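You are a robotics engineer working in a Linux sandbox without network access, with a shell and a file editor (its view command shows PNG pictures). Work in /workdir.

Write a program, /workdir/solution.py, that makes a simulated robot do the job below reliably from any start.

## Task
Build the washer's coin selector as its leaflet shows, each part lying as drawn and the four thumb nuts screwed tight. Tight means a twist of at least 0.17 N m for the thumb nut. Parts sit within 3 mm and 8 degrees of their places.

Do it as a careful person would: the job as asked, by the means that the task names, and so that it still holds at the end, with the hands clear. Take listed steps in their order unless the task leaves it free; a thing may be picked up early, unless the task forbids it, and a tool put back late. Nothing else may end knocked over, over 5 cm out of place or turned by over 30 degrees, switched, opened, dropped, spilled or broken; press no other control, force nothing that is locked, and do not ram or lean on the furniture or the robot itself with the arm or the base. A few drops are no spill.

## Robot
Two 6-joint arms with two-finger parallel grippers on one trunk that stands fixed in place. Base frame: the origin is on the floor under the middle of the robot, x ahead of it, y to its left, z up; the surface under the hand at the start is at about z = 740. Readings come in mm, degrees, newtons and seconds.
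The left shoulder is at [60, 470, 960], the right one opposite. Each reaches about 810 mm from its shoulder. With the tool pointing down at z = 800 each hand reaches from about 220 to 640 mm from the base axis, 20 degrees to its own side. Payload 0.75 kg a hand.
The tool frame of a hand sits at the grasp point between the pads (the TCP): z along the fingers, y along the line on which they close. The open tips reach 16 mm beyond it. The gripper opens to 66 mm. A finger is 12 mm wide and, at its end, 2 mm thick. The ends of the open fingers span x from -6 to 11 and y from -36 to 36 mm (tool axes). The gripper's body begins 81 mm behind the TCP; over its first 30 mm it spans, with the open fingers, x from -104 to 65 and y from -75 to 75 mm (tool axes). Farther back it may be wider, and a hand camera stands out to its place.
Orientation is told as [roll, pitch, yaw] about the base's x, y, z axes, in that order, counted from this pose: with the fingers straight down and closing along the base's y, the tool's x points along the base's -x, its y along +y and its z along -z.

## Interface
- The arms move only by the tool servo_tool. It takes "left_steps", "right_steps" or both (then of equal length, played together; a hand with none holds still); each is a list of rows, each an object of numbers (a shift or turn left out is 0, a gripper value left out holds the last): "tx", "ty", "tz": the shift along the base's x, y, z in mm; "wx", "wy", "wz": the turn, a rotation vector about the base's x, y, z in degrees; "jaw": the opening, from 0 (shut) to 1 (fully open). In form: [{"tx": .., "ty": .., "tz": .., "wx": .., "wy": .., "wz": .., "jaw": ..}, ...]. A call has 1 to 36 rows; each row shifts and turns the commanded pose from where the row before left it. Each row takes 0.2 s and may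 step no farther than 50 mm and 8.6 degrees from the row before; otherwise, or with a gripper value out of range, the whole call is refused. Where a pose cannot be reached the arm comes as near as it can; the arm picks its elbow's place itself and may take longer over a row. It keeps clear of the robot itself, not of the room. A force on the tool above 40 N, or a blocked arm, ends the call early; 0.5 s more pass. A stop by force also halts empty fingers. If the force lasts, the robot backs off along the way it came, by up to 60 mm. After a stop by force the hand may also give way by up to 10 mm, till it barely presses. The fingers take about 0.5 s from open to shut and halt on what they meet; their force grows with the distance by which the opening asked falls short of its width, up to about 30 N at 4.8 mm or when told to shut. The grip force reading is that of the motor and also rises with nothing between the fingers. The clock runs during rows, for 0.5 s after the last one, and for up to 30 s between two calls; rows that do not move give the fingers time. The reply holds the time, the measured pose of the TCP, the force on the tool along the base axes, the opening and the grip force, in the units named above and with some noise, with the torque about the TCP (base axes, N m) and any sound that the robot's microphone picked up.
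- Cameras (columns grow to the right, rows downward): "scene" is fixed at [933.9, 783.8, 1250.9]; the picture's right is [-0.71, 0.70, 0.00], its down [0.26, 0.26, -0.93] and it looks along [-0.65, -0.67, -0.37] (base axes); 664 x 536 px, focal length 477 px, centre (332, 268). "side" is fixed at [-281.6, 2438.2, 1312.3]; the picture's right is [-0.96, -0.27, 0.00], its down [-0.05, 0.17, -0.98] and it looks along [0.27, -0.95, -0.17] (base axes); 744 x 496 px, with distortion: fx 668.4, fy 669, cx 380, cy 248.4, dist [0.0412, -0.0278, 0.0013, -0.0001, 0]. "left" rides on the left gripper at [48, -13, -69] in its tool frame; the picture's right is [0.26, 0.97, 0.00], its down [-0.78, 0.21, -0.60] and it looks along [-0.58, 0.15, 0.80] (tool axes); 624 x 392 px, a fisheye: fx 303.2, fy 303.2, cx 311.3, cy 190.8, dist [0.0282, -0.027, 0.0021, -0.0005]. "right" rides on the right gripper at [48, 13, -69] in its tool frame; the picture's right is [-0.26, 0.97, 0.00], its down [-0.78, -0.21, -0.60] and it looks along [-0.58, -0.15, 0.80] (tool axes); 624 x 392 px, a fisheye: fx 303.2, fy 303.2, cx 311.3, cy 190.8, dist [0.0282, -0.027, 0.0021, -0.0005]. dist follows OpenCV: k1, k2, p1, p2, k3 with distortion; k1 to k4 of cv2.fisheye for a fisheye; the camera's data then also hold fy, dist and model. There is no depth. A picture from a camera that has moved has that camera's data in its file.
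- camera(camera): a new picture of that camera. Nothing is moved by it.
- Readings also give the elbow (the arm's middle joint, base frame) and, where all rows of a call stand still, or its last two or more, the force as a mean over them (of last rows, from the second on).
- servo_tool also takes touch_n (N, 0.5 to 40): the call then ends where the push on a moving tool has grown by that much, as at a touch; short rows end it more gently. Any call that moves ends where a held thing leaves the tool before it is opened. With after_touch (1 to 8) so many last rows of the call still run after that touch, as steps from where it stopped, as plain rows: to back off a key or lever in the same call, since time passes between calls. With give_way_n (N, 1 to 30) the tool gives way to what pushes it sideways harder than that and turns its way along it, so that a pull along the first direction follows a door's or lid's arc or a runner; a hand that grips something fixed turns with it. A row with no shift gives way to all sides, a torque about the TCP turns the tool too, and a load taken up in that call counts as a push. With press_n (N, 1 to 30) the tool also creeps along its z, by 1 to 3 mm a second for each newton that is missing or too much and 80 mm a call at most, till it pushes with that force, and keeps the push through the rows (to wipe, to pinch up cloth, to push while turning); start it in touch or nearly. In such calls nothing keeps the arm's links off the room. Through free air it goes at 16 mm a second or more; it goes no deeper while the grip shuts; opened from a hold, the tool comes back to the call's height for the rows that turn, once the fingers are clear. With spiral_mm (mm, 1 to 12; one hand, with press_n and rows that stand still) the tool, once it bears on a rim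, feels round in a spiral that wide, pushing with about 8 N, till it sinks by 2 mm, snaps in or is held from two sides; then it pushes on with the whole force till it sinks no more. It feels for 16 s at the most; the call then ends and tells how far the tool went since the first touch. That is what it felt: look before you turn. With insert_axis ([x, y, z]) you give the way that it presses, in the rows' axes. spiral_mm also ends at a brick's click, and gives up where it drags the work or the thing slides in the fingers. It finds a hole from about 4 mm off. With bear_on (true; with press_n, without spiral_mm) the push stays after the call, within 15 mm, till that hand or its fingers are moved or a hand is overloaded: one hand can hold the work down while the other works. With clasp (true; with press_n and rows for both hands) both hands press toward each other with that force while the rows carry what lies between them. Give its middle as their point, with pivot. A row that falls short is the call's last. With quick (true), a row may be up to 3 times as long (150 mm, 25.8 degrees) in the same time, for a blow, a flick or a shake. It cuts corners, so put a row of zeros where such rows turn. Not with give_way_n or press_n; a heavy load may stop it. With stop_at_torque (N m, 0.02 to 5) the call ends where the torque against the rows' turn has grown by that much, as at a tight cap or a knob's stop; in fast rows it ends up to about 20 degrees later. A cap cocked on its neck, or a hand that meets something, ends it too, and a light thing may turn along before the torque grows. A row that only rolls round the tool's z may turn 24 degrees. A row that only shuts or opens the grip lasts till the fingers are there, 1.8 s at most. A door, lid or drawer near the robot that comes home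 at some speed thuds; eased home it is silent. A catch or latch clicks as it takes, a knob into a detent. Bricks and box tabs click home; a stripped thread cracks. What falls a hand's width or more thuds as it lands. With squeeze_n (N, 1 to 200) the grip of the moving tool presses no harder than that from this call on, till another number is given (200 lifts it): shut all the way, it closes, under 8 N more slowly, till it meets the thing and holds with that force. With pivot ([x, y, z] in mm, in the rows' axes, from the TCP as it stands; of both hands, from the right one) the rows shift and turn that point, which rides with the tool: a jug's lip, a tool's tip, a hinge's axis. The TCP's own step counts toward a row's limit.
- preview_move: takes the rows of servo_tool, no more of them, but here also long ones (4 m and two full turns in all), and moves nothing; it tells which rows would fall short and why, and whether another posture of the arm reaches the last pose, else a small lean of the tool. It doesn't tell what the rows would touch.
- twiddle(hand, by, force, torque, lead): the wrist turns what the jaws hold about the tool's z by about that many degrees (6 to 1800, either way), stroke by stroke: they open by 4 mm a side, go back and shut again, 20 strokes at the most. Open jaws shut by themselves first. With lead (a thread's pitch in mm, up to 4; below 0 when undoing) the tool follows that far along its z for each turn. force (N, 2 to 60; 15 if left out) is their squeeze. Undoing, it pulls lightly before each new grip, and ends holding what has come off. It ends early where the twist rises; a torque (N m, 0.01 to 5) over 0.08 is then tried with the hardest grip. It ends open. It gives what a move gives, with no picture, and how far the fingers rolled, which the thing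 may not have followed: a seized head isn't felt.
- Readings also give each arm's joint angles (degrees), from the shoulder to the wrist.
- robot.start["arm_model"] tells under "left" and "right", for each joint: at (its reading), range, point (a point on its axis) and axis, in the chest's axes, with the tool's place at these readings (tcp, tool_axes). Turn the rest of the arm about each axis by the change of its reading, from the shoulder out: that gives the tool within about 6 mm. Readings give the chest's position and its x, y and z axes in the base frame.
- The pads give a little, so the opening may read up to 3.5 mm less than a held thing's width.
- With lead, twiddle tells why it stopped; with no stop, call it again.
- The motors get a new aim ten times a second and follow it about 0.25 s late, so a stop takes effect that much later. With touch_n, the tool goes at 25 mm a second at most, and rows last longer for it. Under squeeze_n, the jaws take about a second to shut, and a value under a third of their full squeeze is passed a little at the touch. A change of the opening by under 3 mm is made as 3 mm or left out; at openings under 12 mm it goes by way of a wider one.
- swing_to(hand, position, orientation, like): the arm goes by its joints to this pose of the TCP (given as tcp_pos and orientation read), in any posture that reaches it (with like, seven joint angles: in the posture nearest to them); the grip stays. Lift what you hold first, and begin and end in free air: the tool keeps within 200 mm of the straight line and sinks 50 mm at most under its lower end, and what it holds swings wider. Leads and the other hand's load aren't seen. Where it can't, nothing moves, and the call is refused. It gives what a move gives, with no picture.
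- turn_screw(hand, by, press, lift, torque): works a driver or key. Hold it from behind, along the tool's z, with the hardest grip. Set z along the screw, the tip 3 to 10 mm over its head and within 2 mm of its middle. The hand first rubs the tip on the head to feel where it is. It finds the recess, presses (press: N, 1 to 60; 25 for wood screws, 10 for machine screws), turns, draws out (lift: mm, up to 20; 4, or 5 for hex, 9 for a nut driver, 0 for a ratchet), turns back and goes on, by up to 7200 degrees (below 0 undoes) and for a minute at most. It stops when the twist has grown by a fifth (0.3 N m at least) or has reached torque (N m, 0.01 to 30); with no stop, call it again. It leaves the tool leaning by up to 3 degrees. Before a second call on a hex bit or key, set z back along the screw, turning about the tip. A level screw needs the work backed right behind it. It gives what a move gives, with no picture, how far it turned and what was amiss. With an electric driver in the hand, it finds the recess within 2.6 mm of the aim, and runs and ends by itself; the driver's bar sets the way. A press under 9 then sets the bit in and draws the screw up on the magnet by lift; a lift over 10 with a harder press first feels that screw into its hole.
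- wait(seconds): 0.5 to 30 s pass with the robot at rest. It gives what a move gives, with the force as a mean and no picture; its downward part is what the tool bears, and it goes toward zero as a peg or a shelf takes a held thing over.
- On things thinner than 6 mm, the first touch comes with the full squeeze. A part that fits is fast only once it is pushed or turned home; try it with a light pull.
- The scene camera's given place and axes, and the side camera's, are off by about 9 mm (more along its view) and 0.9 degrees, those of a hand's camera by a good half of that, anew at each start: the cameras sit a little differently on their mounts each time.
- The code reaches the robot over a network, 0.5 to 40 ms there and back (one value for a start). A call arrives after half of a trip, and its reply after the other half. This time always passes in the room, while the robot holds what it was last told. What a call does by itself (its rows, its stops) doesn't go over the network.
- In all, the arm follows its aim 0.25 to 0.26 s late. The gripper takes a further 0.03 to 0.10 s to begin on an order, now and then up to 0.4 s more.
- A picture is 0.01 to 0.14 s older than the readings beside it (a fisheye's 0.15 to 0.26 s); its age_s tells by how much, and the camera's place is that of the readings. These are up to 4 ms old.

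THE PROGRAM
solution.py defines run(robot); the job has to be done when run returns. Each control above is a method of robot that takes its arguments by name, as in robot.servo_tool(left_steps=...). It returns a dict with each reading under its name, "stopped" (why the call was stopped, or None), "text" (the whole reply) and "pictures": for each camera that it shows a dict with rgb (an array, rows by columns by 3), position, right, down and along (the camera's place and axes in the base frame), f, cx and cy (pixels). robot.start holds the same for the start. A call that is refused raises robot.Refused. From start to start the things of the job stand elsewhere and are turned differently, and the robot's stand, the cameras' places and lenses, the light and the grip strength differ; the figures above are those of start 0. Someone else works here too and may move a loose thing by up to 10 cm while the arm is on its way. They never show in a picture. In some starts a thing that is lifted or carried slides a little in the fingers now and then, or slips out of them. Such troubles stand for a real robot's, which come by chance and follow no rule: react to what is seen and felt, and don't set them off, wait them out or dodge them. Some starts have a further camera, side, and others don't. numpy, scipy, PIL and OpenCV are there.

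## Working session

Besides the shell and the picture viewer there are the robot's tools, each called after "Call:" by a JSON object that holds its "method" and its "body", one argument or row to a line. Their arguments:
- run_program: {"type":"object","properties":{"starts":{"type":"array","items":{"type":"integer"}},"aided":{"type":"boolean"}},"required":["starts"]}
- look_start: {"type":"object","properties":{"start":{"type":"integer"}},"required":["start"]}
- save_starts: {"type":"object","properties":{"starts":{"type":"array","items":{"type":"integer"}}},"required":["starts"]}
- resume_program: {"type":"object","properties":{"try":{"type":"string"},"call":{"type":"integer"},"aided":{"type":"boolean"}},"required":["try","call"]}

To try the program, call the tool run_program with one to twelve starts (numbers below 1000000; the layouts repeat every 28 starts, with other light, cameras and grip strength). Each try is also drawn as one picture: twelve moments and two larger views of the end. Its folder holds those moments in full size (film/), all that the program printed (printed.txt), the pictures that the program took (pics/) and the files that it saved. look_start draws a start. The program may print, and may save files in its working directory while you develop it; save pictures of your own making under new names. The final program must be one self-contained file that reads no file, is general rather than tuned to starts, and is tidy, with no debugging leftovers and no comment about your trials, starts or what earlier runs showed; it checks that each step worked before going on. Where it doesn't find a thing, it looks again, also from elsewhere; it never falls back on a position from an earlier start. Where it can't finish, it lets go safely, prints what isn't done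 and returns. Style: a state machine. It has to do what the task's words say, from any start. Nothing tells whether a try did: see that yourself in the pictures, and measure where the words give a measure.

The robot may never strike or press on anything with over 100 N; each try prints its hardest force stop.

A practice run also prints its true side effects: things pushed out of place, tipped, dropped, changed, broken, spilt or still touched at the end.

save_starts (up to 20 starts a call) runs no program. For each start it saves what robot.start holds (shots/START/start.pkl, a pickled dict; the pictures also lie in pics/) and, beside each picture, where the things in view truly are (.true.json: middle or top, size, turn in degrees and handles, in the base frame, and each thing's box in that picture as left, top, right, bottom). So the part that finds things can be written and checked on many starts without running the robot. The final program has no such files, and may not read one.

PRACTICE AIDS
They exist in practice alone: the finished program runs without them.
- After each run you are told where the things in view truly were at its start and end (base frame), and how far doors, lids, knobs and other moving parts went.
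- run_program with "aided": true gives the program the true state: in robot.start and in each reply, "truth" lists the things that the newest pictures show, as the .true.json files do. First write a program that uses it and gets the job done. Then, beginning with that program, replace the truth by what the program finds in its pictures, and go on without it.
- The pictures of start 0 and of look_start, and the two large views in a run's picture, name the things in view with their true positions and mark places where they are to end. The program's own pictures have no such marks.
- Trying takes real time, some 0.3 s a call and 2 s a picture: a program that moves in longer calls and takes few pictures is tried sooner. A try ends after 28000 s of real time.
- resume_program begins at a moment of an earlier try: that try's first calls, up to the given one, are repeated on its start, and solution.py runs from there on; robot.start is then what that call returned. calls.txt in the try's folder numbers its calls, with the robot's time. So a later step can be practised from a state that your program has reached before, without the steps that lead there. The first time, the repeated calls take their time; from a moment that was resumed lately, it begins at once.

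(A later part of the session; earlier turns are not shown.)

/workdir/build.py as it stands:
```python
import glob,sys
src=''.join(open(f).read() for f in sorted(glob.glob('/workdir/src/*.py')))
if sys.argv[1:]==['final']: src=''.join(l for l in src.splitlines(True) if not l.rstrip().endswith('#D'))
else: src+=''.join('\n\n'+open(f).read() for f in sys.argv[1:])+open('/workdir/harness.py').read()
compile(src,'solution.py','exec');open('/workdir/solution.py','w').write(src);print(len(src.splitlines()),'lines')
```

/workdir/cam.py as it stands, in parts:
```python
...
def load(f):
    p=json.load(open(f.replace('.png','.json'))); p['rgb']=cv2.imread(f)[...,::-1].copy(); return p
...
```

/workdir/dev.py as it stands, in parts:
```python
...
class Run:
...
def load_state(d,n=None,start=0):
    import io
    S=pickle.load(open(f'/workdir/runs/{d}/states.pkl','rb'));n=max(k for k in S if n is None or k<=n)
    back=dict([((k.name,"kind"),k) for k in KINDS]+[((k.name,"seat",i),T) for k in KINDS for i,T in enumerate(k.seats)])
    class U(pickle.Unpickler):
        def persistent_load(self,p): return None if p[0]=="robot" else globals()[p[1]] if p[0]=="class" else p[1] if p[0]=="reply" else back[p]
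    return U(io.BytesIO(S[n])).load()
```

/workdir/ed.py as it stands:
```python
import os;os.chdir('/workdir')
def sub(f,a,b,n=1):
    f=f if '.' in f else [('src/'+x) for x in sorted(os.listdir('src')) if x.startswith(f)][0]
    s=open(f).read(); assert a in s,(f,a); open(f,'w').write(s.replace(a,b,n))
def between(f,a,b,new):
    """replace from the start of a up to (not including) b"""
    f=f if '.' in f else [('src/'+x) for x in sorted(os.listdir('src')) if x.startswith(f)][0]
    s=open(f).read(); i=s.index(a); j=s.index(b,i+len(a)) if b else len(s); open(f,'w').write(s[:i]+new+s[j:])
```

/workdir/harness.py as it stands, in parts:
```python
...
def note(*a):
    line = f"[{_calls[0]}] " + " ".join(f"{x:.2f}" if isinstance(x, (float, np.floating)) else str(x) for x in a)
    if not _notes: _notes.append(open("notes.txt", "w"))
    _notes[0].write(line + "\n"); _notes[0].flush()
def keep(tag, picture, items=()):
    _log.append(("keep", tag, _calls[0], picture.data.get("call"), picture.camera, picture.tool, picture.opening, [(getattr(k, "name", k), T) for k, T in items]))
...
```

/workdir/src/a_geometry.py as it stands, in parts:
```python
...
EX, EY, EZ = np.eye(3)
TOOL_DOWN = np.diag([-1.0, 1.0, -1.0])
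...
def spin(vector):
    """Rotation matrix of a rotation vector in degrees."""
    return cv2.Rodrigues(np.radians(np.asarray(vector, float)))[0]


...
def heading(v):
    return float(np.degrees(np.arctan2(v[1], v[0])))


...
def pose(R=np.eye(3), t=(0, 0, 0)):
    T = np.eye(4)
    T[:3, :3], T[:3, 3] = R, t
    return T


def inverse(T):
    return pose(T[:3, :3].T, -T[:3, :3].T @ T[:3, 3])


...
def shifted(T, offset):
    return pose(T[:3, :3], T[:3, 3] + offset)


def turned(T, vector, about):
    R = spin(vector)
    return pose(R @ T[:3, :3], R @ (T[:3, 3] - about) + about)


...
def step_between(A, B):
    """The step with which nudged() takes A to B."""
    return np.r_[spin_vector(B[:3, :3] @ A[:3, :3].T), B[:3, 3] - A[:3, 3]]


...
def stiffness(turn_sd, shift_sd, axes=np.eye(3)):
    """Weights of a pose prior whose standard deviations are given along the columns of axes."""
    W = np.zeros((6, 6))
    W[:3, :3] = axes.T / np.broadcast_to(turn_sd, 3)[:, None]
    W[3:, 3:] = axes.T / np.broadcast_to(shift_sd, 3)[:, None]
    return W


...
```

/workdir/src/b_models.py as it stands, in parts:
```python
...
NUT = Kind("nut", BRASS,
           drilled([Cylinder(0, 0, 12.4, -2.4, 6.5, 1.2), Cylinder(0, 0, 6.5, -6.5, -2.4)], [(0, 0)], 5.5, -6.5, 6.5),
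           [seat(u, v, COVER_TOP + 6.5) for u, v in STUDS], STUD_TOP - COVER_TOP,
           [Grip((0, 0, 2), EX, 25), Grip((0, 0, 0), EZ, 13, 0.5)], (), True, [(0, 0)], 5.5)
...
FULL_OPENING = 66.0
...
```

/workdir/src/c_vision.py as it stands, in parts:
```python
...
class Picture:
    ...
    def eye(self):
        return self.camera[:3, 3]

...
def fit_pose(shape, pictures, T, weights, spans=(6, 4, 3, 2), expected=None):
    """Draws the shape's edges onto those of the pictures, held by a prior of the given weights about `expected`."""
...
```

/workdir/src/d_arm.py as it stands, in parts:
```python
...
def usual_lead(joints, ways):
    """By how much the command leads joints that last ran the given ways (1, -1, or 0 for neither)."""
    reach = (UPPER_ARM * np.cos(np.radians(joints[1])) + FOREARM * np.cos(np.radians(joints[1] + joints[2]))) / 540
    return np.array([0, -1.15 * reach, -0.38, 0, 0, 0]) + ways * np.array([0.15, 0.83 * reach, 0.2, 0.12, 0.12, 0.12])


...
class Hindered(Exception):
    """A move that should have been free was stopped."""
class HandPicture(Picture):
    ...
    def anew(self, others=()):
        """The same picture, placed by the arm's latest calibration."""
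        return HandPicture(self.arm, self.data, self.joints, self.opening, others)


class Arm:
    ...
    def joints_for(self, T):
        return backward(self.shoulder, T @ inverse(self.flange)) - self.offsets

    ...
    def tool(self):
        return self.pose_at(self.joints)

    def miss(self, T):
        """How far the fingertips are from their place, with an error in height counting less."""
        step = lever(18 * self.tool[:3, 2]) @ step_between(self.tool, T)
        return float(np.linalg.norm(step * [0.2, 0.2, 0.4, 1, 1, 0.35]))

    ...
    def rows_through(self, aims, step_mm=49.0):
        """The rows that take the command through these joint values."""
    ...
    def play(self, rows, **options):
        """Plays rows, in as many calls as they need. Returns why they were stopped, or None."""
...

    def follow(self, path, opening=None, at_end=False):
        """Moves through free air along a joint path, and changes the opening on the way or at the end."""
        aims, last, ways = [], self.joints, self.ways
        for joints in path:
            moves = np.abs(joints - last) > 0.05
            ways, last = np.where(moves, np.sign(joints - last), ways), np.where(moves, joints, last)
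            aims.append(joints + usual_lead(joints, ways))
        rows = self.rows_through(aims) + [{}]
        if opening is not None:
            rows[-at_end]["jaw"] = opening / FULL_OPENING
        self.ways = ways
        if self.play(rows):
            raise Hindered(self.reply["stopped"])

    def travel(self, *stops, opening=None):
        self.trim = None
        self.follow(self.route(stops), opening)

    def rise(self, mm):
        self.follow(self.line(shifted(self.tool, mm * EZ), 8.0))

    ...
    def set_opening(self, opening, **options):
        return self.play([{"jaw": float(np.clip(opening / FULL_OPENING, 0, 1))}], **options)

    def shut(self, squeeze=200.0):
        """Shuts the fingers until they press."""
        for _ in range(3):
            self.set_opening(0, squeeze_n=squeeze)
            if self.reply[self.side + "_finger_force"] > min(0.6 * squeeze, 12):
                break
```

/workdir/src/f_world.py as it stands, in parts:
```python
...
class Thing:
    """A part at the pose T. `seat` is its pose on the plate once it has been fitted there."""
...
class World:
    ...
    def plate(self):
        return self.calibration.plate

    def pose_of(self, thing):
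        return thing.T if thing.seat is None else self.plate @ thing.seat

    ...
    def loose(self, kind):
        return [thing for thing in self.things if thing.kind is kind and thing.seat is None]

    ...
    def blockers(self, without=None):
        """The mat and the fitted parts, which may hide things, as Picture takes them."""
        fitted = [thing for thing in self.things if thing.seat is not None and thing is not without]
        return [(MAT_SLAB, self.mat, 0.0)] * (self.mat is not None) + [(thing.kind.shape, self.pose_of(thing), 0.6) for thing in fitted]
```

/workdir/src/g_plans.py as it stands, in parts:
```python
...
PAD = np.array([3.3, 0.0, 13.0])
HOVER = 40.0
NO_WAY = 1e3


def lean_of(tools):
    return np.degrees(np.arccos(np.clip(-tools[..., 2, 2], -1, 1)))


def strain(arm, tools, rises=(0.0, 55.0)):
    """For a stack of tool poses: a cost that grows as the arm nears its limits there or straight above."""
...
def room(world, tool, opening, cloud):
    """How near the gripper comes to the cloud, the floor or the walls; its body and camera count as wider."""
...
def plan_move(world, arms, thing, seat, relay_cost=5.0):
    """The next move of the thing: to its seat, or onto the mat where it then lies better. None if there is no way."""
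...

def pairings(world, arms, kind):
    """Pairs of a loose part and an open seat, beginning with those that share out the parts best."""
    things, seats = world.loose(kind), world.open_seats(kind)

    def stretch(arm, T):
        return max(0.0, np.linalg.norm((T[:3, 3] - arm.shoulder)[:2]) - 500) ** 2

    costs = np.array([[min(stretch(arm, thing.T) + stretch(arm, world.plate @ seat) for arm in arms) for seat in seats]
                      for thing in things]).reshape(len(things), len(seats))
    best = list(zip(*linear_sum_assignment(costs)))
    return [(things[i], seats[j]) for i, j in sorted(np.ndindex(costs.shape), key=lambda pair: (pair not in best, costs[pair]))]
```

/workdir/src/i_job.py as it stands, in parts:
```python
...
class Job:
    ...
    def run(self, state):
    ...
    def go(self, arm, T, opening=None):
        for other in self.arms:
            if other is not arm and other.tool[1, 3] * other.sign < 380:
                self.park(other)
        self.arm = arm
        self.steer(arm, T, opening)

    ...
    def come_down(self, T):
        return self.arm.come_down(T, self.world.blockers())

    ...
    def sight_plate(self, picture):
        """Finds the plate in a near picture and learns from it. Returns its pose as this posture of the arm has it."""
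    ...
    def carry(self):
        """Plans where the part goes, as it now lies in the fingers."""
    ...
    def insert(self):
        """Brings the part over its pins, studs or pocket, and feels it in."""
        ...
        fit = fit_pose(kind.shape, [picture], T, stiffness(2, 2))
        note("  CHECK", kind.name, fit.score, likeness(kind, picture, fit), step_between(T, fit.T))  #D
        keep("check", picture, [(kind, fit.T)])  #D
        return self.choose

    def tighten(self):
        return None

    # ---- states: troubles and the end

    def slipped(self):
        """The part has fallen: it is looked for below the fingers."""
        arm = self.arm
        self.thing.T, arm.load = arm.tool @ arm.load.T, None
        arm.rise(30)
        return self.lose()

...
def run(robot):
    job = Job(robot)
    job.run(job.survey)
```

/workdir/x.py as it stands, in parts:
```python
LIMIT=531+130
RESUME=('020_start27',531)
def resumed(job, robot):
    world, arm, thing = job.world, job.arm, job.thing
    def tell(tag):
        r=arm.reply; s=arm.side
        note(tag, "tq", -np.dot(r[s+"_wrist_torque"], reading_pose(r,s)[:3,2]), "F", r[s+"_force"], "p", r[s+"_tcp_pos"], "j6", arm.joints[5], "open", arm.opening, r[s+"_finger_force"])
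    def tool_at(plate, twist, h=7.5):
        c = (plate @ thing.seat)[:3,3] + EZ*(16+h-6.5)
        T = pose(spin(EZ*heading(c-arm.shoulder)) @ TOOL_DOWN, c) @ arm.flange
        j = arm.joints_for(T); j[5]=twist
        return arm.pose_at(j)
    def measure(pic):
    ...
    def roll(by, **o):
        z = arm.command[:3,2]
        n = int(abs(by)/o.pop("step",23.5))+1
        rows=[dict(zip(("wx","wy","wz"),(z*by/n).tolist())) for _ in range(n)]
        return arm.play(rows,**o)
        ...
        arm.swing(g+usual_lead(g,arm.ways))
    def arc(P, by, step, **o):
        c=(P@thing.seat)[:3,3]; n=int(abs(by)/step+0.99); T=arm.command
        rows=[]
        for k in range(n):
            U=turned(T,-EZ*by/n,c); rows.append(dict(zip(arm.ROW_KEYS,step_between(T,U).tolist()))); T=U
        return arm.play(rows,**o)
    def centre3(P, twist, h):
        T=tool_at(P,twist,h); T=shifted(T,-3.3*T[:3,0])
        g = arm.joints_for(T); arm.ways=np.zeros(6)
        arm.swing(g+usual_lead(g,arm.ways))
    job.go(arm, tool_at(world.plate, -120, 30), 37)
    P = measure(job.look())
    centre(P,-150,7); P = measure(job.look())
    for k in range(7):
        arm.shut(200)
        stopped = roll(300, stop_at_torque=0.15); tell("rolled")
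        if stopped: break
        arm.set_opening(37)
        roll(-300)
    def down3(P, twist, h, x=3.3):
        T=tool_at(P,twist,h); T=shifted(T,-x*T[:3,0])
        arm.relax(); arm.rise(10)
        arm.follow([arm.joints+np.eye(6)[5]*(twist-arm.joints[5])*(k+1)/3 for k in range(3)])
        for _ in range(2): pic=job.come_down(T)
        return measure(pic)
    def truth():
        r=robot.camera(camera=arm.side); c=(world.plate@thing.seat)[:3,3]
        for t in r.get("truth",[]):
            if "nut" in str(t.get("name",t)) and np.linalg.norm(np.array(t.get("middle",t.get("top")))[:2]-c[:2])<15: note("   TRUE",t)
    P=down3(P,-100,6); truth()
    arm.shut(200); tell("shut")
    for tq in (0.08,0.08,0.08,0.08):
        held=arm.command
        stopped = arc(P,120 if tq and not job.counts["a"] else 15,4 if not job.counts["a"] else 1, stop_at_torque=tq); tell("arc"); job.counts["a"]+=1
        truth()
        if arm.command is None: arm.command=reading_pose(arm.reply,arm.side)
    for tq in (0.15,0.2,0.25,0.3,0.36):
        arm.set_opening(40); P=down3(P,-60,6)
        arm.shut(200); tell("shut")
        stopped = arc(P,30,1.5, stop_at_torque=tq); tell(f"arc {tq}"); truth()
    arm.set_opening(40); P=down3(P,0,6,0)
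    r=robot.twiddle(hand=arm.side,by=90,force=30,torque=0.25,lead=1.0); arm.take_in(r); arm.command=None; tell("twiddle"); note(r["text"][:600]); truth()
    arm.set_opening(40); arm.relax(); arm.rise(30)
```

Call:
{"method": "resume_program", "body": {
  "try": "020_start27",
  "call": 531,
  "aided": true
}}

```text
start 27: the program ran to its end; ended at 856 s after 42 calls; force stops 0; side effects: none; picture: runs/024_start27/film.png
truly, at the start (base frame, mm): long coin ramp middle [396.0, -207.0, 758.0], turned -164.0 degrees; short coin ramp middle [521.0, -389.0, 758.0], turned -32.0 degrees; parting wedge middle [602.0, -231.0, 747.0], turned 23.0 degrees; brake magnet middle [274.0, -98.0, 758.0], turned 48.0 degrees; gauge roller middle [382.0, -412.0, 758.0], turned 34.0 degrees; bounce anvil middle [429.0, -403.0, 758.0], turned -87.0 degrees; coin cradle middle [536.0, 136.0, 758.0], turned 16.0 degrees; return lever middle [321.0, -342.0, 758.0], turned -7.0 degrees; counting switch middle [552.0, -60.0, 758.0], turned 137.0 degrees; selector cover middle [490.0, 275.0, 776.0], turned -90.0 degrees; cover spacer middle [276.0, 104.0, 759.0], turned -80.0 degrees; cover spacer middle [341.0, 48.0, 759.0], turned 52.0 degrees; cover spacer middle [580.0, 314.0, 748.0], turned 81.0 degrees; cover spacer middle [278.0, 336.0, 759.0], turned -150.0 degrees; thumb nut middle [307.0, -24.0, 757.0], turned 89.0 degrees; thumb nut middle [333.0, 150.0, 757.0], turned 86.0 degrees
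truly, at the end (base frame, mm): long coin ramp middle [463.0, 33.0, 768.0], turned 76.0 degrees; short coin ramp middle [422.0, -38.0, 768.0], turned 108.0 degrees; parting wedge middle [387.0, 0.0, 768.0], turned -89.0 degrees; brake magnet middle [488.0, -6.0, 768.0], turned -100.0 degrees; gauge roller middle [464.0, -34.0, 768.0], turned -101.0 degrees; bounce anvil middle [447.0, -81.0, 768.0], turned -90.0 degrees; coin cradle middle [421.0, 23.0, 768.0], turned -90.0 degrees; return lever middle [426.0, 88.0, 768.0], turned -89.0 degrees; counting switch middle [390.0, -46.0, 768.0], turned -91.0 degrees; selector cover middle [435.0, 0.0, 788.0], turned -89.0 degrees; cover spacer middle [487.0, -83.0, 769.0], turned -61.0 degrees; cover spacer middle [381.0, -83.0, 769.0], turned 139.0 degrees; cover spacer middle [487.0, 83.0, 769.0], turned 26.0 degrees; cover spacer middle [381.0, 83.0, 769.0], turned -142.0 degrees; thumb nut middle [307.0, -24.0, 757.0], turned 89.0 degrees; thumb nut middle [333.0, 150.0, 757.0], turned 86.0 degrees
:
  File "solution.py", line 2149, in run
    try: _run(Spy(robot))
         ~~~~^^^^^^^^^^^^
  File "solution.py", line 2147, in _run
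    resumed(job, robot) if "resumed" in globals() else job.run(getattr(job, name))
    ~~~~~~~^^^^^^^^^^^^
  File "solution.py", line 2084, in resumed
    P=down3(P,-100,6); truth()
                       ~~~~~^^
  File "solution.py", line 2083, in truth
    if "nut" in str(t.get("name",t)) and np.linalg.norm(np.array(t.get("middle",t.get("top")))[:2]-c[:2])<15: note("   TRUE",t)
                                                        ~~~~~~~~~~~~~~~~~~~~~~~~~~~~~~~~~~~~~~^^^^
IndexError: too many indices for array: array is 0-dimensional, but 1 were indexed

MB 132 calls 573 real 173 cpu 1
```

```bash
cd /workdir; cut -c1-330 runs/024_start27/notes.txt | grep -v "  sight\|  down\|rolled tq" | sed 's/  */ /g'
```

```text
[533] NUT 0.64 [ 0.12 -0.99 8.23] plate [437.1 -1.58 760.8 ] -90.56 axis [ 0.02 0.21 22.08]
[535] NUT 0.66 [ 0.84 -0.68 7.96] plate [436.3 -2.36 760.95] -90.52 axis [1.03 0.43 4.36]
[572] NUT 0.52 [-0.07 -1.57 2.38] plate [436.38 -1.27 761.03] -91.12 axis [ 0.02 -0.87 0.75]
[573] Traceback (most recent call last):
 File "solution.py", line 2149, in run
 try: _run(Spy(robot))
 ~~~~^^^^^^^^^^^^
 File "solution.py", line 2147, in _run
 resumed(job, robot) if "resumed" in globals() else job.run(getattr(job, name))
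 ~~~~~~~^^^^^^^^^^^^
 File "solution.py", line 2084, in resumed
 P=down3(P,-100,6); truth()
 ~~~~~^^
 File "solution.py", line 2083, in truth
 if "nut" in str(t.get("name",t)) and np.linalg.norm(np.array(t.get("middle",t.get("top")))[:2]-c[:2])<15: note(" TRUE",t)
 ~~~~~~~~~~~~~~~~~~~~~~~~~~~~~~~~~~~~~~^^^^
IndexError: too many indices for array: array is 0-dimensional, but 1 were indexed
```

```bash
cd /workdir && python3 - <<'EOF'
from dev import *
r=Run('runs/024_start27')
for t in r.calls[573][3]['truth']: print(t)
EOF
```

```text
{'name': 'long coin ramp', 'centre': [463.0, 33.0, 768.0], 'size': [68.0, 12.0, 14.0], 'yaw': 76.0, 'tilt': 0, 'foot_top_z': [761.0, 775.0]}
{'name': 'short coin ramp', 'centre': [422.0, -38.0, 768.0], 'size': [48.0, 12.0, 14.0], 'yaw': 108.0, 'tilt': 0, 'foot_top_z': [761.0, 775.0]}
{'name': 'parting wedge', 'centre': [387.0, 0.0, 768.0], 'size': [26.0, 24.0, 14.0], 'yaw': -89.0, 'tilt': 0, 'foot_top_z': [761.0, 775.0]}
{'name': 'brake magnet', 'centre': [488.0, -6.0, 768.0], 'size': [16.0, 16.0, 14.0], 'yaw': -100.0, 'tilt': 0, 'foot_top_z': [761.0, 775.0]}
{'name': 'gauge roller', 'centre': [464.0, -34.0, 768.0], 'size': [18.0, 18.0, 14.0], 'yaw': -101.0, 'tilt': 0, 'foot_top_z': [761.0, 775.0]}
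{'name': 'bounce anvil', 'centre': [447.0, -81.0, 768.0], 'size': [14.0, 22.0, 14.0], 'yaw': -90.0, 'tilt': 0, 'foot_top_z': [761.0, 775.0]}
{'name': 'coin cradle', 'centre': [421.0, 23.0, 768.0], 'size': [36.0, 25.0, 14.0], 'yaw': -90.0, 'tilt': 0, 'foot_top_z': [761.0, 775.0]}
{'name': 'return lever', 'centre': [426.0, 88.0, 768.0], 'size': [58.0, 20.0, 14.0], 'yaw': -89.0, 'tilt': 0, 'foot_top_z': [761.0, 775.0]}
{'name': 'counting switch', 'centre': [390.0, -46.0, 768.0], 'size': [30.0, 19.0, 14.0], 'yaw': -91.0, 'tilt': 0, 'foot_top_z': [761.0, 775.0]}
{'name': 'selector cover', 'centre': [435.0, 0.0, 788.0], 'size': [194.0, 134.0, 22.0], 'yaw': -89.0, 'tilt': 0, 'foot_top_z': [777.0, 799.0]}
{'name': 'cover spacer', 'centre': [487.0, -83.0, 769.0], 'size': [14.0, 14.0, 16.0], 'yaw': -61.0, 'tilt': 0, 'foot_top_z': [761.0, 777.0]}
{'name': 'cover spacer', 'centre': [381.0, -83.0, 769.0], 'size': [14.0, 14.0, 16.0], 'yaw': 139.0, 'tilt': 0, 'foot_top_z': [761.0, 777.0]}
{'name': 'cover spacer', 'centre': [487.0, 83.0, 769.0], 'size': [14.0, 14.0, 16.0], 'yaw': 26.0, 'tilt': 0, 'foot_top_z': [761.0, 777.0]}
{'name': 'cover spacer', 'centre': [381.0, 83.0, 769.0], 'size': [14.0, 14.0, 16.0], 'yaw': -142.0, 'tilt': 0, 'foot_top_z': [761.0, 777.0]}
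{'name': 'thumb nut', 'centre': [307.0, -24.0, 757.0], 'size': [25.0, 25.0, 13.0], 'yaw': 89.0, 'tilt': 0, 'foot_top_z': [751.0, 764.0]}
{'name': 'thumb nut', 'centre': [333.0, 150.0, 757.0], 'size': [25.0, 25.0, 13.0], 'yaw': 86.0, 'tilt': 0, 'foot_top_z': [751.0, 764.0]}
```

```bash
cd /workdir && python3 - <<'EOF'
s=open('/workdir/x.py').read()
s=s.replace("LIMIT=531+130","LIMIT=531+170")
s=s.replace('''    world, arm, thing = job.world, job.arm, job.thing
''','''    world = job.world; job.thing.is_tight=True
    job.thing=min(world.loose(NUT),key=lambda t:np.linalg.norm(t.T[:2,3]-[307,-24])); job.seat=NUT.seats[3]
    job.move=plan_move(world,job.arms,job.thing,job.seat); job.run(job.approach)
    arm, thing = job.arm, job.thing
''')
s=s.replace('''if "nut" in str(t.get("name",t)) and np.linalg.norm(np.array(t.get("middle",t.get("top")))[:2]-c[:2])<15: note("   TRUE",t)''','''if "nut" in t["name"] and np.linalg.norm(np.array(t["centre"])[:2]-c[:2])<15: note("   TRUE",t["centre"],t["yaw"],t["tilt"],t["foot_top_z"])''')
s=s.replace('''    for k in range(7):
        arm.shut(200)
        stopped = roll(300, stop_at_torque=0.15); tell("rolled")
''','''    truth()
    for k in range(7):
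        arm.shut(200)
        stopped = roll(300, stop_at_torque=0.12); tell("rolled"); truth()
''')
i=s.index("    def truth():");j=s.index("    P=down3(P,-100,6)")
t=s[i:j]; s=s[:i]+s[j:]; k=s.index("    def arc("); s=s[:k]+t+s[k:]
s=s.replace("    def down3","    arm.set_opening(40)\n    def down3")
open('/workdir/x.py','w').write(s)
EOF
python3 build.py x.py
```

```text
2159 lines
```

Call:
{"method": "resume_program", "body": {
  "try": "020_start27",
  "call": 531,
  "aided": true
}}

```text
start 27: the program ran to its end; ended at 952 s after 141 calls; force stops 0; side effects: none; picture: runs/025_start27/film.png
truly, at the start (base frame, mm): long coin ramp middle [396.0, -207.0, 758.0], turned -164.0 degrees; short coin ramp middle [521.0, -389.0, 758.0], turned -32.0 degrees; parting wedge middle [602.0, -231.0, 747.0], turned 23.0 degrees; brake magnet middle [274.0, -98.0, 758.0], turned 48.0 degrees; gauge roller middle [382.0, -412.0, 758.0], turned 34.0 degrees; bounce anvil middle [429.0, -403.0, 758.0], turned -87.0 degrees; coin cradle middle [536.0, 136.0, 758.0], turned 16.0 degrees; return lever middle [321.0, -342.0, 758.0], turned -7.0 degrees; counting switch middle [552.0, -60.0, 758.0], turned 137.0 degrees; selector cover middle [490.0, 275.0, 776.0], turned -90.0 degrees; cover spacer middle [276.0, 104.0, 759.0], turned -80.0 degrees; cover spacer middle [341.0, 48.0, 759.0], turned 52.0 degrees; cover spacer middle [580.0, 314.0, 748.0], turned 81.0 degrees; cover spacer middle [278.0, 336.0, 759.0], turned -150.0 degrees; thumb nut middle [307.0, -24.0, 757.0], turned 89.0 degrees; thumb nut middle [333.0, 150.0, 757.0], turned 86.0 degrees
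truly, at the end (base frame, mm): long coin ramp middle [463.0, 32.0, 768.0], turned 76.0 degrees; short coin ramp middle [422.0, -40.0, 768.0], turned 108.0 degrees; parting wedge middle [387.0, -1.0, 768.0], turned -89.0 degrees; brake magnet middle [488.0, -7.0, 768.0], turned -100.0 degrees; gauge roller middle [464.0, -35.0, 768.0], turned -102.0 degrees; bounce anvil middle [446.0, -83.0, 768.0], turned -90.0 degrees; coin cradle middle [421.0, 22.0, 768.0], turned -90.0 degrees; return lever middle [426.0, 86.0, 768.0], turned -90.0 degrees; counting switch middle [390.0, -47.0, 768.0], turned -91.0 degrees; selector cover middle [435.0, -1.0, 788.0], turned -90.0 degrees; cover spacer middle [487.0, -84.0, 769.0], turned -61.0 degrees; cover spacer middle [381.0, -84.0, 769.0], turned 139.0 degrees; cover spacer middle [487.0, 82.0, 769.0], turned 26.0 degrees; cover spacer middle [381.0, 82.0, 769.0], turned -142.0 degrees; thumb nut middle [381.0, -84.0, 792.0], turned 37.0 degrees; thumb nut middle [333.0, 150.0, 757.0], turned 86.0 degrees
MB 139 calls 672 real 371 cpu 4
```

```bash
cd /workdir; cut -c1-330 runs/025_start27/notes.txt | grep -v "  sight\|  down\|  load" | sed 's/  */ /g'
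```

```text
[531] == approach nut left
[534] seen 0.83 [-0.23 0.03 -0. -0.7 1.51 3.02]
[534] == grasp nut right
[538] near 0.76 0.53 [ 0.05 -0.07 -14.59 -0.05 -0.09 -1.02]
[539] grip 24.00 of 25 21.80 [-0.11 -0.03 -0.14 -0.05 -0.16 -0.23]
[541] == carry nut right
[541] == insert nut right
[560] peck 0 [-1.07 -1.74 -0.27 -0.93 -0.17 8.26]
[561] home [ 0.05 0.09 -0.23 -0.61 -0.32 7.35]
[563] == check nut right
[564] CHECK nut 0.80 0.76 [-2.41 -1.49 -0.17 -1.48 0.51 4.26]
[564] == choose nut right
[564] == tighten nut right
[566] NUT 0.70 [-0.04 -1.01 8.29] plate [437.63 -1.52 761.32] -90.25 axis [ 0.18 -1.83 22.69]
[568] NUT 0.67 [ 1. -0.05 7.3 ] plate [436.59 -1.95 761.69] -90.48 axis [3.72 0.32 5.82]
[569] TRUE [382.0, -83.0, 793.0] 75.00 0 [787.0, 800.0]
[571] >> servo_tool stopped in row 4 (right hand): the held thing left the tool; the commanded pose is now the measured one
[571] rolled tq 0.02 F [-3.8, -5.8, -1.5] p [394.1, -90.7, 807.8] j6 -78.36 open 0.00 17.80
[572] TRUE [382.0, -83.0, 793.0] 69.00 0 [787.0, 800.0]
[582] NUT 0.69 [ 0.9 -0.75 7.37] plate [436.85 -2.33 761.53] -90.69 axis [-2.24 2.22 -1.21]
[583] TRUE [382.0, -83.0, 793.0] 69.00 0 [787.0, 800.0]
[584] shut tq 0.01 F [-4.5, -6.3, 5.7] p [378.6, -77.2, 801.2] j6 -99.36 open 23.50 22.20
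[585] arc tq 0.01 F [7.1, 13.8, 2.1] p [385.6, -78.5, 799.1] j6 15.71 open 23.50 21.80
[586] TRUE [382.0, -83.0, 793.0] -46.00 0 [787.0, 800.0]
[587] arc tq 0.03 F [9.5, 15.1, 1.9] p [385.8, -80.0, 799.0] j6 29.88 open 23.50 22.20
[588] TRUE [382.0, -83.0, 793.0] -60.00 0 [786.0, 800.0]
[589] arc tq 0.04 F [12.3, 20.0, 0.7] p [385.3, -81.2, 798.6] j6 44.51 open 23.50 22.10
[590] TRUE [382.0, -83.0, 793.0] -75.00 0 [786.0, 799.0]
[591] arc tq -0.01 F [14.4, 20.7, -0.2] p [384.6, -82.6, 798.6] j6 58.71 open 23.50 22.10
[592] TRUE [381.0, -84.0, 793.0] -90.00 0 [786.0, 799.0]
[602] NUT 0.64 [ 0.06 -1.23 7.4 ] plate [437.08 -3.04 761.11] -90.78 axis [-1.02 3.26 -0.98]
[603] shut tq 0.04 F [-5.7, -5.6, 4.7] p [379.8, -76.2, 801.3] j6 -59.43 open 24.00 22.70
[604] arc 0.15 tq 0.00 F [-7.5, -9.5, 4.1] p [382.4, -75.7, 800.8] j6 -29.87 open 24.00 21.90
[605] TRUE [381.0, -84.0, 793.0] -107.00 0 [786.0, 799.0]
[615] NUT 0.64 [-0.09 -1.29 7.46] plate [437.19 -2.54 761.35] -90.75 axis [-1.48 2.73 -2.47]
[616] shut tq 0.04 F [-4.9, -7.7, 3.0] p [380.1, -76.5, 799.6] j6 -59.53 open 24.00 22.40
[617] arc 0.2 tq 0.07 F [-5.5, -5.8, 3.5] p [382.3, -76.4, 799.1] j6 -30.38 open 24.00 22.40
[618] TRUE [381.0, -84.0, 793.0] -136.00 0 [786.0, 799.0]
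[628] NUT 0.60 [ 0.03 -1.13 7.19] plate [436.99 -2.97 760.91] -90.78 axis [-1.03 3.8 -1.31]
[629] shut tq 0.02 F [-5.3, -7.7, 4.3] p [379.5, -75.7, 800.7] j6 -59.95 open 24.00 22.70
[630] arc 0.25 tq -0.03 F [-8.9, -10.5, 4.7] p [382.6, -75.1, 800.4] j6 -29.97 open 24.00 22.00
[631] TRUE [381.0, -84.0, 793.0] -168.00 0 [786.0, 799.0]
[641] NUT 0.64 [ 0.02 -1.17 6.93] plate [436.97 -2.68 761.15] -90.78 axis [-0.84 3.06 -1.5 ]
[642] shut tq 0.04 F [-2.5, -3.2, 3.9] p [379.7, -76.2, 801.0] j6 -59.55 open 23.80 21.70
[643] arc 0.3 tq -0.02 F [-8.4, -9.1, 4.8] p [382.4, -75.8, 800.6] j6 -29.74 open 23.60 22.20
[644] TRUE [381.0, -84.0, 793.0] 160.00 0 [786.0, 799.0]
[654] NUT 0.65 [ 0.12 -1.05 6.79] plate [437.04 -2.72 761.22] -90.77 axis [-0.79 3.1 -1.23]
[655] shut tq 0.03 F [-3.2, -4.4, 5.2] p [379.8, -76.3, 801.1] j6 -59.51 open 23.60 21.90
[656] arc 0.36 tq -0.01 F [-7.5, -9.2, 6.1] p [382.4, -75.7, 800.8] j6 -29.87 open 23.60 21.90
[657] TRUE [381.0, -84.0, 793.0] 128.00 0 [786.0, 799.0]
[667] NUT 0.31 [-0.5 0.61 3.64] plate [438.74 -2.08 759.73] -89.82 axis [-3.9 0.67 0.13]
[668] >> twiddle fingers rolled: 90.0 | strokes: 2
[668] twiddle tq 0.05 F [3.2, 2.4, 2.9] p [381.3, -80.3, 798.7] j6 90.11 open 37.60 0.00
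[668] time_s: 948.3
left_tcp_pos: [296.7, 434.1, 943.1]
left_orientation: [1.6, 1.4, -10.0]
left_force: [0.5, 0.4, 0.6]
left_mean force: [-0.06, -0.13, -0.22]
left_wrist_torque: [0.0, 0.01, 0.04]
left_grip_width: 66.0
left_finger_force: 0.0
left_joint angles: [10.0, -16.8, 0.0, 130.8, -1.7, 67.4, 0.6]
left_elbow: [31.1, 474.9, 1264.0]
right_tcp_pos: [381.3, -80.3, 798.7]
right_orientation: [0.9, -2.8, -36.9]
right_force: [3.2, 2.4, 2.9]
right_mean force: [2.35, 2.6, 2.7]
right_wrist_torque: [-0.29, 0.12, 0.03]
right_grip_width: 37.6
right_finger_force: 0.0
right_joint angles: [51.6, 40.9, 0.0, 78.9,
[669] TRUE [381.0, -84.0, 792.0] 37.00 0 [786.0, 799.0]
```

```bash
cd /workdir
python3 - <<'EOF'
from ed import *
sub('g','def pairings(','''def plan_stroke(world, arms, nut):
    """The arm that turns a nut farthest in one stroke, and the tool's poses along that stroke in the nut's frame."""
    T, cloud, best = world.pose_of(nut), world.cloud(without=nut), (0, None, [])
    middle = carry(T, NUT.grips[0].middle)
    for arm in arms:
        for lean in (0, 12, 18, 24, 30, 35):
            turns = [spin(EZ * (heading(middle - arm.shoulder) + turn)) @ spin(-EY * lean) @ TOOL_DOWN for turn in range(144, -145, -8)]
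            tools = np.array([pose(R, middle - R @ PAD) for R in turns])
            easy = strain(arm, tools, (0.0, 35.0)) < 4.5
            easy[easy] = [room(world, tool, STROKE_OPENING, cloud) > 2.5 for tool in tools[easy]]
            first, last = max(((i, i + np.r_[easy[i:], False].argmin()) for i in range(len(tools))), key=lambda run: run[1] - run[0])
            if last - first - lean / 12 > best[0]:
                best = (last - first - lean / 12, arm, inverse(T) @ tools[first:last])
    return best[1:]


def pairings(''')
sub('g','NO_WAY = 1e3\n','STROKE_OPENING = 42.0\nNO_WAY = 1e3\n')
EOF
cat > t16.py <<'EOF'
from dev import *
job,_=load_state('020_start27'); w=job.world; P0=w.plate.copy()
for x in (435,485,535):
  for y in (-150,-50,0,100):
    w.calibration.plate=pose(P0[:3,:3],(x,y,761)); out=[]
    m0=w.mat; w.mat=shifted(m0,w.plate[:3,3]-P0[:3,3]); l0=w.leaflet; w.leaflet=shifted(l0,w.plate[:3,3]-P0[:3,3])
    w.things=[t for t in w.things if t.seat is not None and t.kind is not NUT]
    for s in NUT.seats:
        n=Thing(NUT,np.eye(4));n.seat=s;t=time.time();arm,tools=plan_stroke(w,job.arms,n)
        out.append(f"{arm.side[0] if arm else '-'} {8*(len(tools)-1):3d}/{lean_of(tools[0]) if arm else 0:2.0f} d{np.linalg.norm((w.pose_of(n)[:3,3]-(arm or job.arms[0]).shoulder)[:2]):.0f}")
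    print(x,y,out,round(time.time()-t,2)); w.mat=m0; w.leaflet=l0
EOF
python3 t16.py; python3 - <<'EOF'
import sys; sys.path.insert(0,'/workdir')
import json,glob,collections
c=collections.Counter()
for n in range(28):
    for f in glob.glob(f'/workdir/shots/{n}/pics/*scene.true.json')+glob.glob(f'/workdir/shots/{n}/*scene.true.json'):
        d=json.load(open(f)); d=d['things'] if isinstance(d,dict) and 'things' in d else d
        for t in d:
            if t['name']=='selector cover': print(n,(t['centre'][0]-55,t['centre'][1]-275),end='; ')
EOF
```

```text
435 -150 ['r 288/ 0 d588', 'r 288/ 0 d488', 'r 288/ 0 d517', 'r 288/ 0 d400'] 0.69
435 -50 ['l 144/24 d612', 'r 288/ 0 d544', 'l 288/ 0 d543', 'r 288/ 0 d466'] 0.79
435 0 ['l 288/ 0 d578', 'r 288/ 0 d576', 'l 288/ 0 d504', 'r 288/ 0 d503'] 0.92
435 100 ['l 288/ 0 d516', 'l 128/24 d623', 'l 288/ 0 d432', 'l 288/ 0 d555'] 1.18
485 -150 ['r 128/24 d625', 'r 288/ 0 d533', 'r 288/ 0 d549', 'r 288/ 0 d441'] 0.7
485 -50 ['l 112/35 d648', 'r 288/ 0 d584', 'l 288/ 0 d574', 'r 288/ 0 d502'] 0.75
485 0 ['l 144/30 d616', 'r 144/24 d614', 'l 288/ 0 d537', 'r 288/ 0 d537'] 0.77
485 100 ['l 288/ 0 d558', 'l  96/30 d658', 'l 288/ 0 d470', 'l 288/ 0 d585'] 0.81
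535 -150 ['r  96/35 d664', 'r 288/ 0 d578', 'r 288/ 0 d584', 'r 288/ 0 d484'] 0.65
535 -50 ['l  64/35 d686', 'r 128/24 d626', 'l 144/18 d608', 'r 288/ 0 d540'] 0.63
535 0 ['l  96/30 d655', 'r  96/30 d654', 'l 288/ 0 d573', 'r 288/ 0 d572'] 0.58
535 100 ['l 160/24 d602', 'l  48/35 d695', 'l 288/ 0 d511', 'l 144/30 d618'] 0.45
0 (485.0, -50.0); 1 (485.0, -50.0); 2 (485.0, 50.0); 3 (485.0, -50.0); 4 (485.0, 100.0); 5 (485.0, 50.0); 6 (535.0, 0.0); 7 (485.0, 50.0); 8 (485.0, 50.0); 9 (485.0, 50.0); 10 (485.0, -50.0); 11 (485.0, 50.0); 12 (485.0, 50.0); 13 (485.0, 50.0); 14 (485.0, -50.0); 15 (485.0, -50.0); 16 (485.0, 50.0); 17 (485.0, 50.0); 18 (535.0, 50.0); 19 (485.0, -100.0); 20 (485.0, -100.0); 21 (485.0, -50.0); 22 (485.0, -150.0); 23 (435.0, 0.0); 24 (485.0, -50.0); 25 (485.0, 0.0); 26 (485.0, 50.0); 27 (435.0, 0.0); 
```

```bash
cd /workdir && python3 - <<'EOF'
from ed import *
between('g','def plan_stroke(','def pairings(','''class Stroke:
    """A way to turn a nut: the arm, its tool's first pose in the plate's frame, and how far it turns from there."""

    OPENING = 42.0

    def __init__(self, arm, tool, span):
        self.arm, self.tool, self.span = arm, tool, span


def plan_stroke(world, arms, nut):
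    """The longest stroke round a nut on its stud, or None. Far from the shoulder, the tool leans all along it."""
    middle, cloud = carry(world.pose_of(nut), NUT.grips[0].middle), world.cloud(without=nut)
    strokes = []
    for arm in arms:
        for lean in (0, 12, 18, 24, 30, 35):
            turns = [spin(EZ * (heading(middle - arm.shoulder) + turn)) @ spin(-EY * lean) @ TOOL_DOWN for turn in range(144, -145, -8)]
            tools = np.array([pose(R, middle - R @ PAD) for R in turns])
            easy = strain(arm, tools, (0.0, 35.0)) < 4.5
            easy[easy] = [room(world, tool, Stroke.OPENING, cloud) > 2.5 for tool in tools[easy]]
            runs = [np.r_[easy[first:], False].argmin() for first in range(len(tools))]
            if max(runs) > 3:
                strokes.append(Stroke(arm, inverse(world.plate) @ tools[np.argmax(runs)], 8 * (max(runs) - 1)))
    return max(strokes, key=lambda stroke: stroke.span - lean_of(stroke.tool), default=None)


''')
sub('g','STROKE_OPENING = 42.0\n','')
between('d','    def follow(','    def travel(','''    def rows_along(self, path):
        """The rows that make the joints follow a path."""
        aims, last, ways = [], self.joints, self.ways
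        for joints in path:
            moves = np.abs(joints - last) > 0.05
            ways, last = np.where(moves, np.sign(joints - last), ways), np.where(moves, joints, last)
            aims.append(joints + usual_lead(joints, ways))
        rows, self.ways = self.rows_through(aims), ways
        return rows

    def follow(self, path, opening=None, at_end=False):
        """Moves through free air along a joint path, and changes the opening on the way or at the end."""
        rows = self.rows_along(path) + [{}]
        if opening is not None:
            rows[-at_end]["jaw"] = opening / FULL_OPENING
        if self.play(rows):
            raise Hindered(self.reply["stopped"])

    def screw(self, centre, degrees, step, torque):
        """Turns clockwise about the upright through centre until that takes the torque. Returns how far it went."""
        start = self.tool
        path = [self.joints_for(turned(start, -EZ * turn, centre)) for turn in np.arange(step, degrees + 0.1, step)]
        self.play(self.rows_along(path), stop_at_torque=torque)
        return (heading(start[:, 1]) - heading(self.tool[:, 1]) + 20) % 360 - 20

''')
between('i','    def tighten(self):','    # ---- states: troubles','''    def sight_nut(self, picture):
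        """The pose of the nut on its stud, and how high over its seat that is."""
        home = self.sight_plate(picture) @ self.thing.seat
        picture = picture.anew(self.world.blockers(without=self.thing))
        fit = max((fit_pose(NUT.shape, [picture], shifted(home, z * EZ), stiffness(0.5, [0.6, 0.6, 2]), (4, 3, 2)) for z in (0, 3, 6)),
                  key=lambda fit: fit.score)
        note("  nut", fit.score, fit.T[:3, 3] - home[:3, 3])  #D
        keep("nut", picture, [(NUT, fit.T)])  #D
        return fit.T[:3, 3], fit.T[2, 3] - home[2, 3]

    def grip_nut(self):
        arm, stroke = self.stroke.arm, self.stroke
        home = self.world.pose_of(self.thing)[:3, 3]
        T = shifted(self.world.plate @ stroke.tool, (self.height + 1) * EZ)
        trim = arm.trim
        self.go(arm, shifted(T, 14 * EZ), Stroke.OPENING)
        arm.trim = trim if self.turns else None
        for _ in range(4):
            middle, self.height = self.sight_nut(self.come_down(T))
            T = shifted(self.world.plate @ stroke.tool, middle - self.world.pose_of(self.thing)[:3, 3])
            if arm.miss(T) < 1.3:
                break
        arm.shut()
        note("  grip", arm.opening, step_between(T, arm.tool))  #D
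        return middle

    def tighten(self):
        return None

''')
EOF
cat > x.py <<'EOF'
LIMIT=531+220
RESUME=('020_start27',531)
def resumed(job, robot):
    world = job.world; job.thing.is_tight=True
    job.thing=min(world.loose(NUT),key=lambda t:np.linalg.norm(t.T[:2,3]-[307,-24])); job.seat=NUT.seats[3]
    job.move=plan_move(world,job.arms,job.thing,job.seat); job.run(job.approach)
    thing=job.thing; job.stroke=plan_stroke(world,job.arms,thing); arm=job.stroke.arm; job.height=6; job.turns=0
    def tell(*tag):
        r=arm.reply; s=arm.side
        note(*tag, "tq", -r[s+"_wrist_torque"][2]*-1, "F", r[s+"_force"], "p", r[s+"_tcp_pos"], "open", arm.opening)
    def truth():
        r=robot.camera(camera=arm.side); c=(world.plate@thing.seat)[:3,3]
        for t in r.get("truth",[]):
            if "nut" in t["name"] and np.linalg.norm(np.array(t["centre"])[:2]-c[:2])<15: note("   TRUE",t["centre"],t["yaw"],t["tilt"],t["foot_top_z"])
    for k in range(11):
        c=job.grip_nut()
        went=arm.screw(c,job.stroke.span,8,0.12); job.turns+=went; tell("stroke",went,job.turns); stopped=arm.reply["stopped"]
        if stopped or k==0: truth()
        arm.set_opening(42)
        if stopped and job.turns>1900: break
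    for tq in (0.12,0.17,0.22,0.27,0.33,0.4,0.5):
        c=job.grip_nut()
        went=arm.screw(c,36,1,tq); tell("slow",tq,went); truth()
        arm.set_opening(42)
    arm.rise(30)
EOF
python3 build.py x.py
```

```text
2169 lines
```

Call:
{"method": "resume_program", "body": {
  "try": "020_start27",
  "call": 531,
  "aided": true
}}

```text
start 27: the program ran to its end; ended at 1147 s after 175 calls; force stops 0; side effects: none; picture: runs/026_start27/film.png
truly, at the start (base frame, mm): long coin ramp middle [396.0, -207.0, 758.0], turned -164.0 degrees; short coin ramp middle [521.0, -389.0, 758.0], turned -32.0 degrees; parting wedge middle [602.0, -231.0, 747.0], turned 23.0 degrees; brake magnet middle [274.0, -98.0, 758.0], turned 48.0 degrees; gauge roller middle [382.0, -412.0, 758.0], turned 34.0 degrees; bounce anvil middle [429.0, -403.0, 758.0], turned -87.0 degrees; coin cradle middle [536.0, 136.0, 758.0], turned 16.0 degrees; return lever middle [321.0, -342.0, 758.0], turned -7.0 degrees; counting switch middle [552.0, -60.0, 758.0], turned 137.0 degrees; selector cover middle [490.0, 275.0, 776.0], turned -90.0 degrees; cover spacer middle [276.0, 104.0, 759.0], turned -80.0 degrees; cover spacer middle [341.0, 48.0, 759.0], turned 52.0 degrees; cover spacer middle [580.0, 314.0, 748.0], turned 81.0 degrees; cover spacer middle [278.0, 336.0, 759.0], turned -150.0 degrees; thumb nut middle [307.0, -24.0, 757.0], turned 89.0 degrees; thumb nut middle [333.0, 150.0, 757.0], turned 86.0 degrees
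truly, at the end (base frame, mm): long coin ramp middle [463.0, 33.0, 768.0], turned 76.0 degrees; short coin ramp middle [422.0, -39.0, 768.0], turned 107.0 degrees; parting wedge middle [388.0, 1.0, 768.0], turned -89.0 degrees; brake magnet middle [488.0, -6.0, 768.0], turned -100.0 degrees; gauge roller middle [464.0, -34.0, 768.0], turned -102.0 degrees; bounce anvil middle [447.0, -82.0, 768.0], turned -91.0 degrees; coin cradle middle [421.0, 23.0, 768.0], turned -90.0 degrees; return lever middle [427.0, 87.0, 768.0], turned -90.0 degrees; counting switch middle [390.0, -46.0, 768.0], turned -91.0 degrees; selector cover middle [436.0, -1.0, 788.0], turned -90.0 degrees; cover spacer middle [487.0, -84.0, 769.0], turned -62.0 degrees; cover spacer middle [381.0, -83.0, 769.0], turned 138.0 degrees; cover spacer middle [488.0, 82.0, 769.0], turned 25.0 degrees; cover spacer middle [383.0, 83.0, 769.0], turned -143.0 degrees; thumb nut middle [381.0, -83.0, 787.0], turned 30.0 degrees; thumb nut middle [333.0, 150.0, 757.0], turned 86.0 degrees
MB 141 calls 706 real 961 cpu 9
```

```bash
cd /workdir; cut -c1-230 runs/026_start27/notes.txt | grep -v "  sight\|  down\|  load" | sed 's/  */ /g' | tail -n +10
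```

```text
[563] == check nut right
[564] CHECK nut 0.82 0.80 [-2.11 -1.43 0.37 -1.18 1.41 5.32]
[564] == choose nut right
[564] == tighten nut right
[568] nut 0.72 [ 1.27 -1.2 8.79]
[569] grip 24.00 [ 0.1 -0.14 0.22 -0.82 1.19 -1.47]
[570] stroke 287.75 287.75 tq 0.08 F [7.1, 9.2, -7.2] p [381.4, -81.7, 806.3] open 24.00
[571] TRUE [382.0, -83.0, 793.0] 117.00 0 [786.0, 799.0]
[577] nut 0.66 [ 0.77 -1.02 7.5 ]
[580] nut 0.70 [1.21 0.08 6.82]
[581] grip 23.50 [-0.01 -0.16 -0.17 -0.39 1.07 0.91]
[582] stroke 287.65 575.40 tq 0.04 F [5.6, 6.2, -6.3] p [381.3, -81.4, 807.5] open 23.50
[588] nut 0.68 [ 0.62 -1.09 6.6 ]
[589] grip 24.00 [-0.08 0.13 -0.05 -0.91 1.16 1.97]
[590] stroke 287.86 863.25 tq -0.01 F [10.9, 12.0, -4.3] p [381.4, -82.8, 807.4] open 24.00
[596] nut 0.69 [ 0.93 -1.21 5.66]
[597] grip 23.60 [ 0.06 -0.04 -0.27 -0.82 0.77 2.6 ]
[598] stroke 287.95 1151.20 tq -0.01 F [5.7, 7.8, -5.1] p [381.3, -82.7, 807.3] open 23.50
[604] nut 0.67 [ 0.92 -1.04 5.1 ]
[607] nut 0.68 [0.39 0.19 3.69]
[608] grip 24.00 [ 0.15 0.07 0.12 -1.03 0.61 -0.41]
[609] stroke 287.55 1438.75 tq 0.10 F [6.9, 9.6, -6.1] p [381.6, -82.2, 803.7] open 24.00
[615] nut 0.65 [ 0.95 -1.18 4.14]
[616] grip 23.60 [ 0.06 0.04 0.12 -1.37 0.69 1.13]
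[617] stroke 287.45 1726.20 tq 0.12 F [6.8, 7.3, -6.1] p [381.6, -83.1, 804.4] open 23.50
[623] nut 0.69 [ 0.98 -1.12 3.2 ]
[624] grip 24.00 [-0.07 0.1 0.02 -1.28 0.77 1.94]
[625] stroke 287.45 2013.65 tq 0.06 F [8.0, 9.5, -6.2] p [381.5, -82.7, 804.1] open 24.00
[631] nut 0.69 [ 0.97 -1.06 2.81]
[632] grip 23.50 [ 0.06 -0.06 -0.49 -1.03 0.59 2.04]
[633] >> servo_tool stopped in row 22 (right hand): the torque grew by the amount asked; the commanded pose is now the measured one
[633] stroke 164.03 2177.68 tq -0.09 F [-4.3, -4.8, 0.3] p [384.3, -78.0, 803.9] open 23.50
[634] TRUE [382.0, -83.0, 787.0] 45.00 0 [781.0, 794.0]
[640] nut 0.66 [ 0.86 -1.23 2.15]
[641] grip 24.00 [-0.15 -0.02 -0.39 -1.54 1.16 2.04]
[642] >> servo_tool stopped in row 23 (right hand): the torque grew by the amount asked; the commanded pose is now the measured one
[642] slow 0.12 21.17 tq 0.02 F [-3.3, -3.4, -1.6] p [379.5, -79.1, 804.2] open 23.50
[643] TRUE [382.0, -83.0, 787.0] 41.00 0 [781.0, 794.0]
[649] nut 0.69 [ 0.94 -1.07 2.44]
[652] nut 0.66 [ 1.13 -1.17 2.45]
[653] grip 24.00 [-0.01 -0.11 0.09 -1.17 0.81 -0.73]
[654] slow 0.17 35.06 tq 0.17 F [-7.8, -10.9, 3.6] p [379.9, -78.8, 801.0] open 24.00
[655] TRUE [382.0, -83.0, 787.0] 37.00 0 [781.0, 794.0]
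[660] nut 0.70 [ 1.13 -1.1 2.65]
[663] nut 0.69 [ 1. -1.11 2.1 ]
[664] grip 23.80 [-0.01 -0.11 -0.21 -0.25 1.17 -0.18]
[665] slow 0.22 34.66 tq 0.17 F [-3.2, -3.8, 3.0] p [379.4, -78.7, 801.2] open 24.00
[666] TRUE [382.0, -83.0, 787.0] 36.00 0 [781.0, 794.0]
[671] nut 0.68 [ 0.89 -1.1 2.26]
[674] nut 0.63 [ 1.12 -1.14 2.23]
[675] grip 23.60 [ 0.17 0.03 -0.01 -1.08 0.75 -0.98]
[676] slow 0.27 34.57 tq 0.18 F [-7.1, -10.2, 3.0] p [379.9, -78.7, 800.8] open 24.00
[677] TRUE [382.0, -83.0, 787.0] 34.00 0 [781.0, 794.0]
[682] nut 0.67 [ 1.02 -1.2 2.19]
[683] grip 23.60 [ 0.05 0.1 0.11 -1.69 0.91 1.06]
[684] slow 0.33 34.77 tq 0.25 F [-6.3, -11.0, 3.6] p [379.1, -78.5, 802.7] open 23.80
[685] TRUE [382.0, -83.0, 787.0] 33.00 0 [781.0, 794.0]
[690] nut 0.68 [ 0.98 -1.16 2.14]
[691] grip 23.60 [-0.37 0.08 0.01 -1.89 0.62 0.31]
[692] slow 0.40 34.35 tq 0.22 F [-6.7, -11.4, 3.4] p [378.3, -78.1, 802.3] open 23.60
[693] TRUE [382.0, -83.0, 787.0] 32.00 0 [781.0, 794.0]
[698] nut 0.62 [1.03 0.19 1.37]
[701] nut 0.67 [ 1.06 -1.06 2.45]
[702] grip 23.50 [ 0.04 -0.22 0.09 -0.4 0.96 0.23]
[703] slow 0.50 34.16 tq 0.24 F [-2.8, -5.3, 2.9] p [380.1, -78.8, 801.7] open 23.60
[704] TRUE [381.0, -83.0, 787.0] 30.00 0 [781.0, 794.0]
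```

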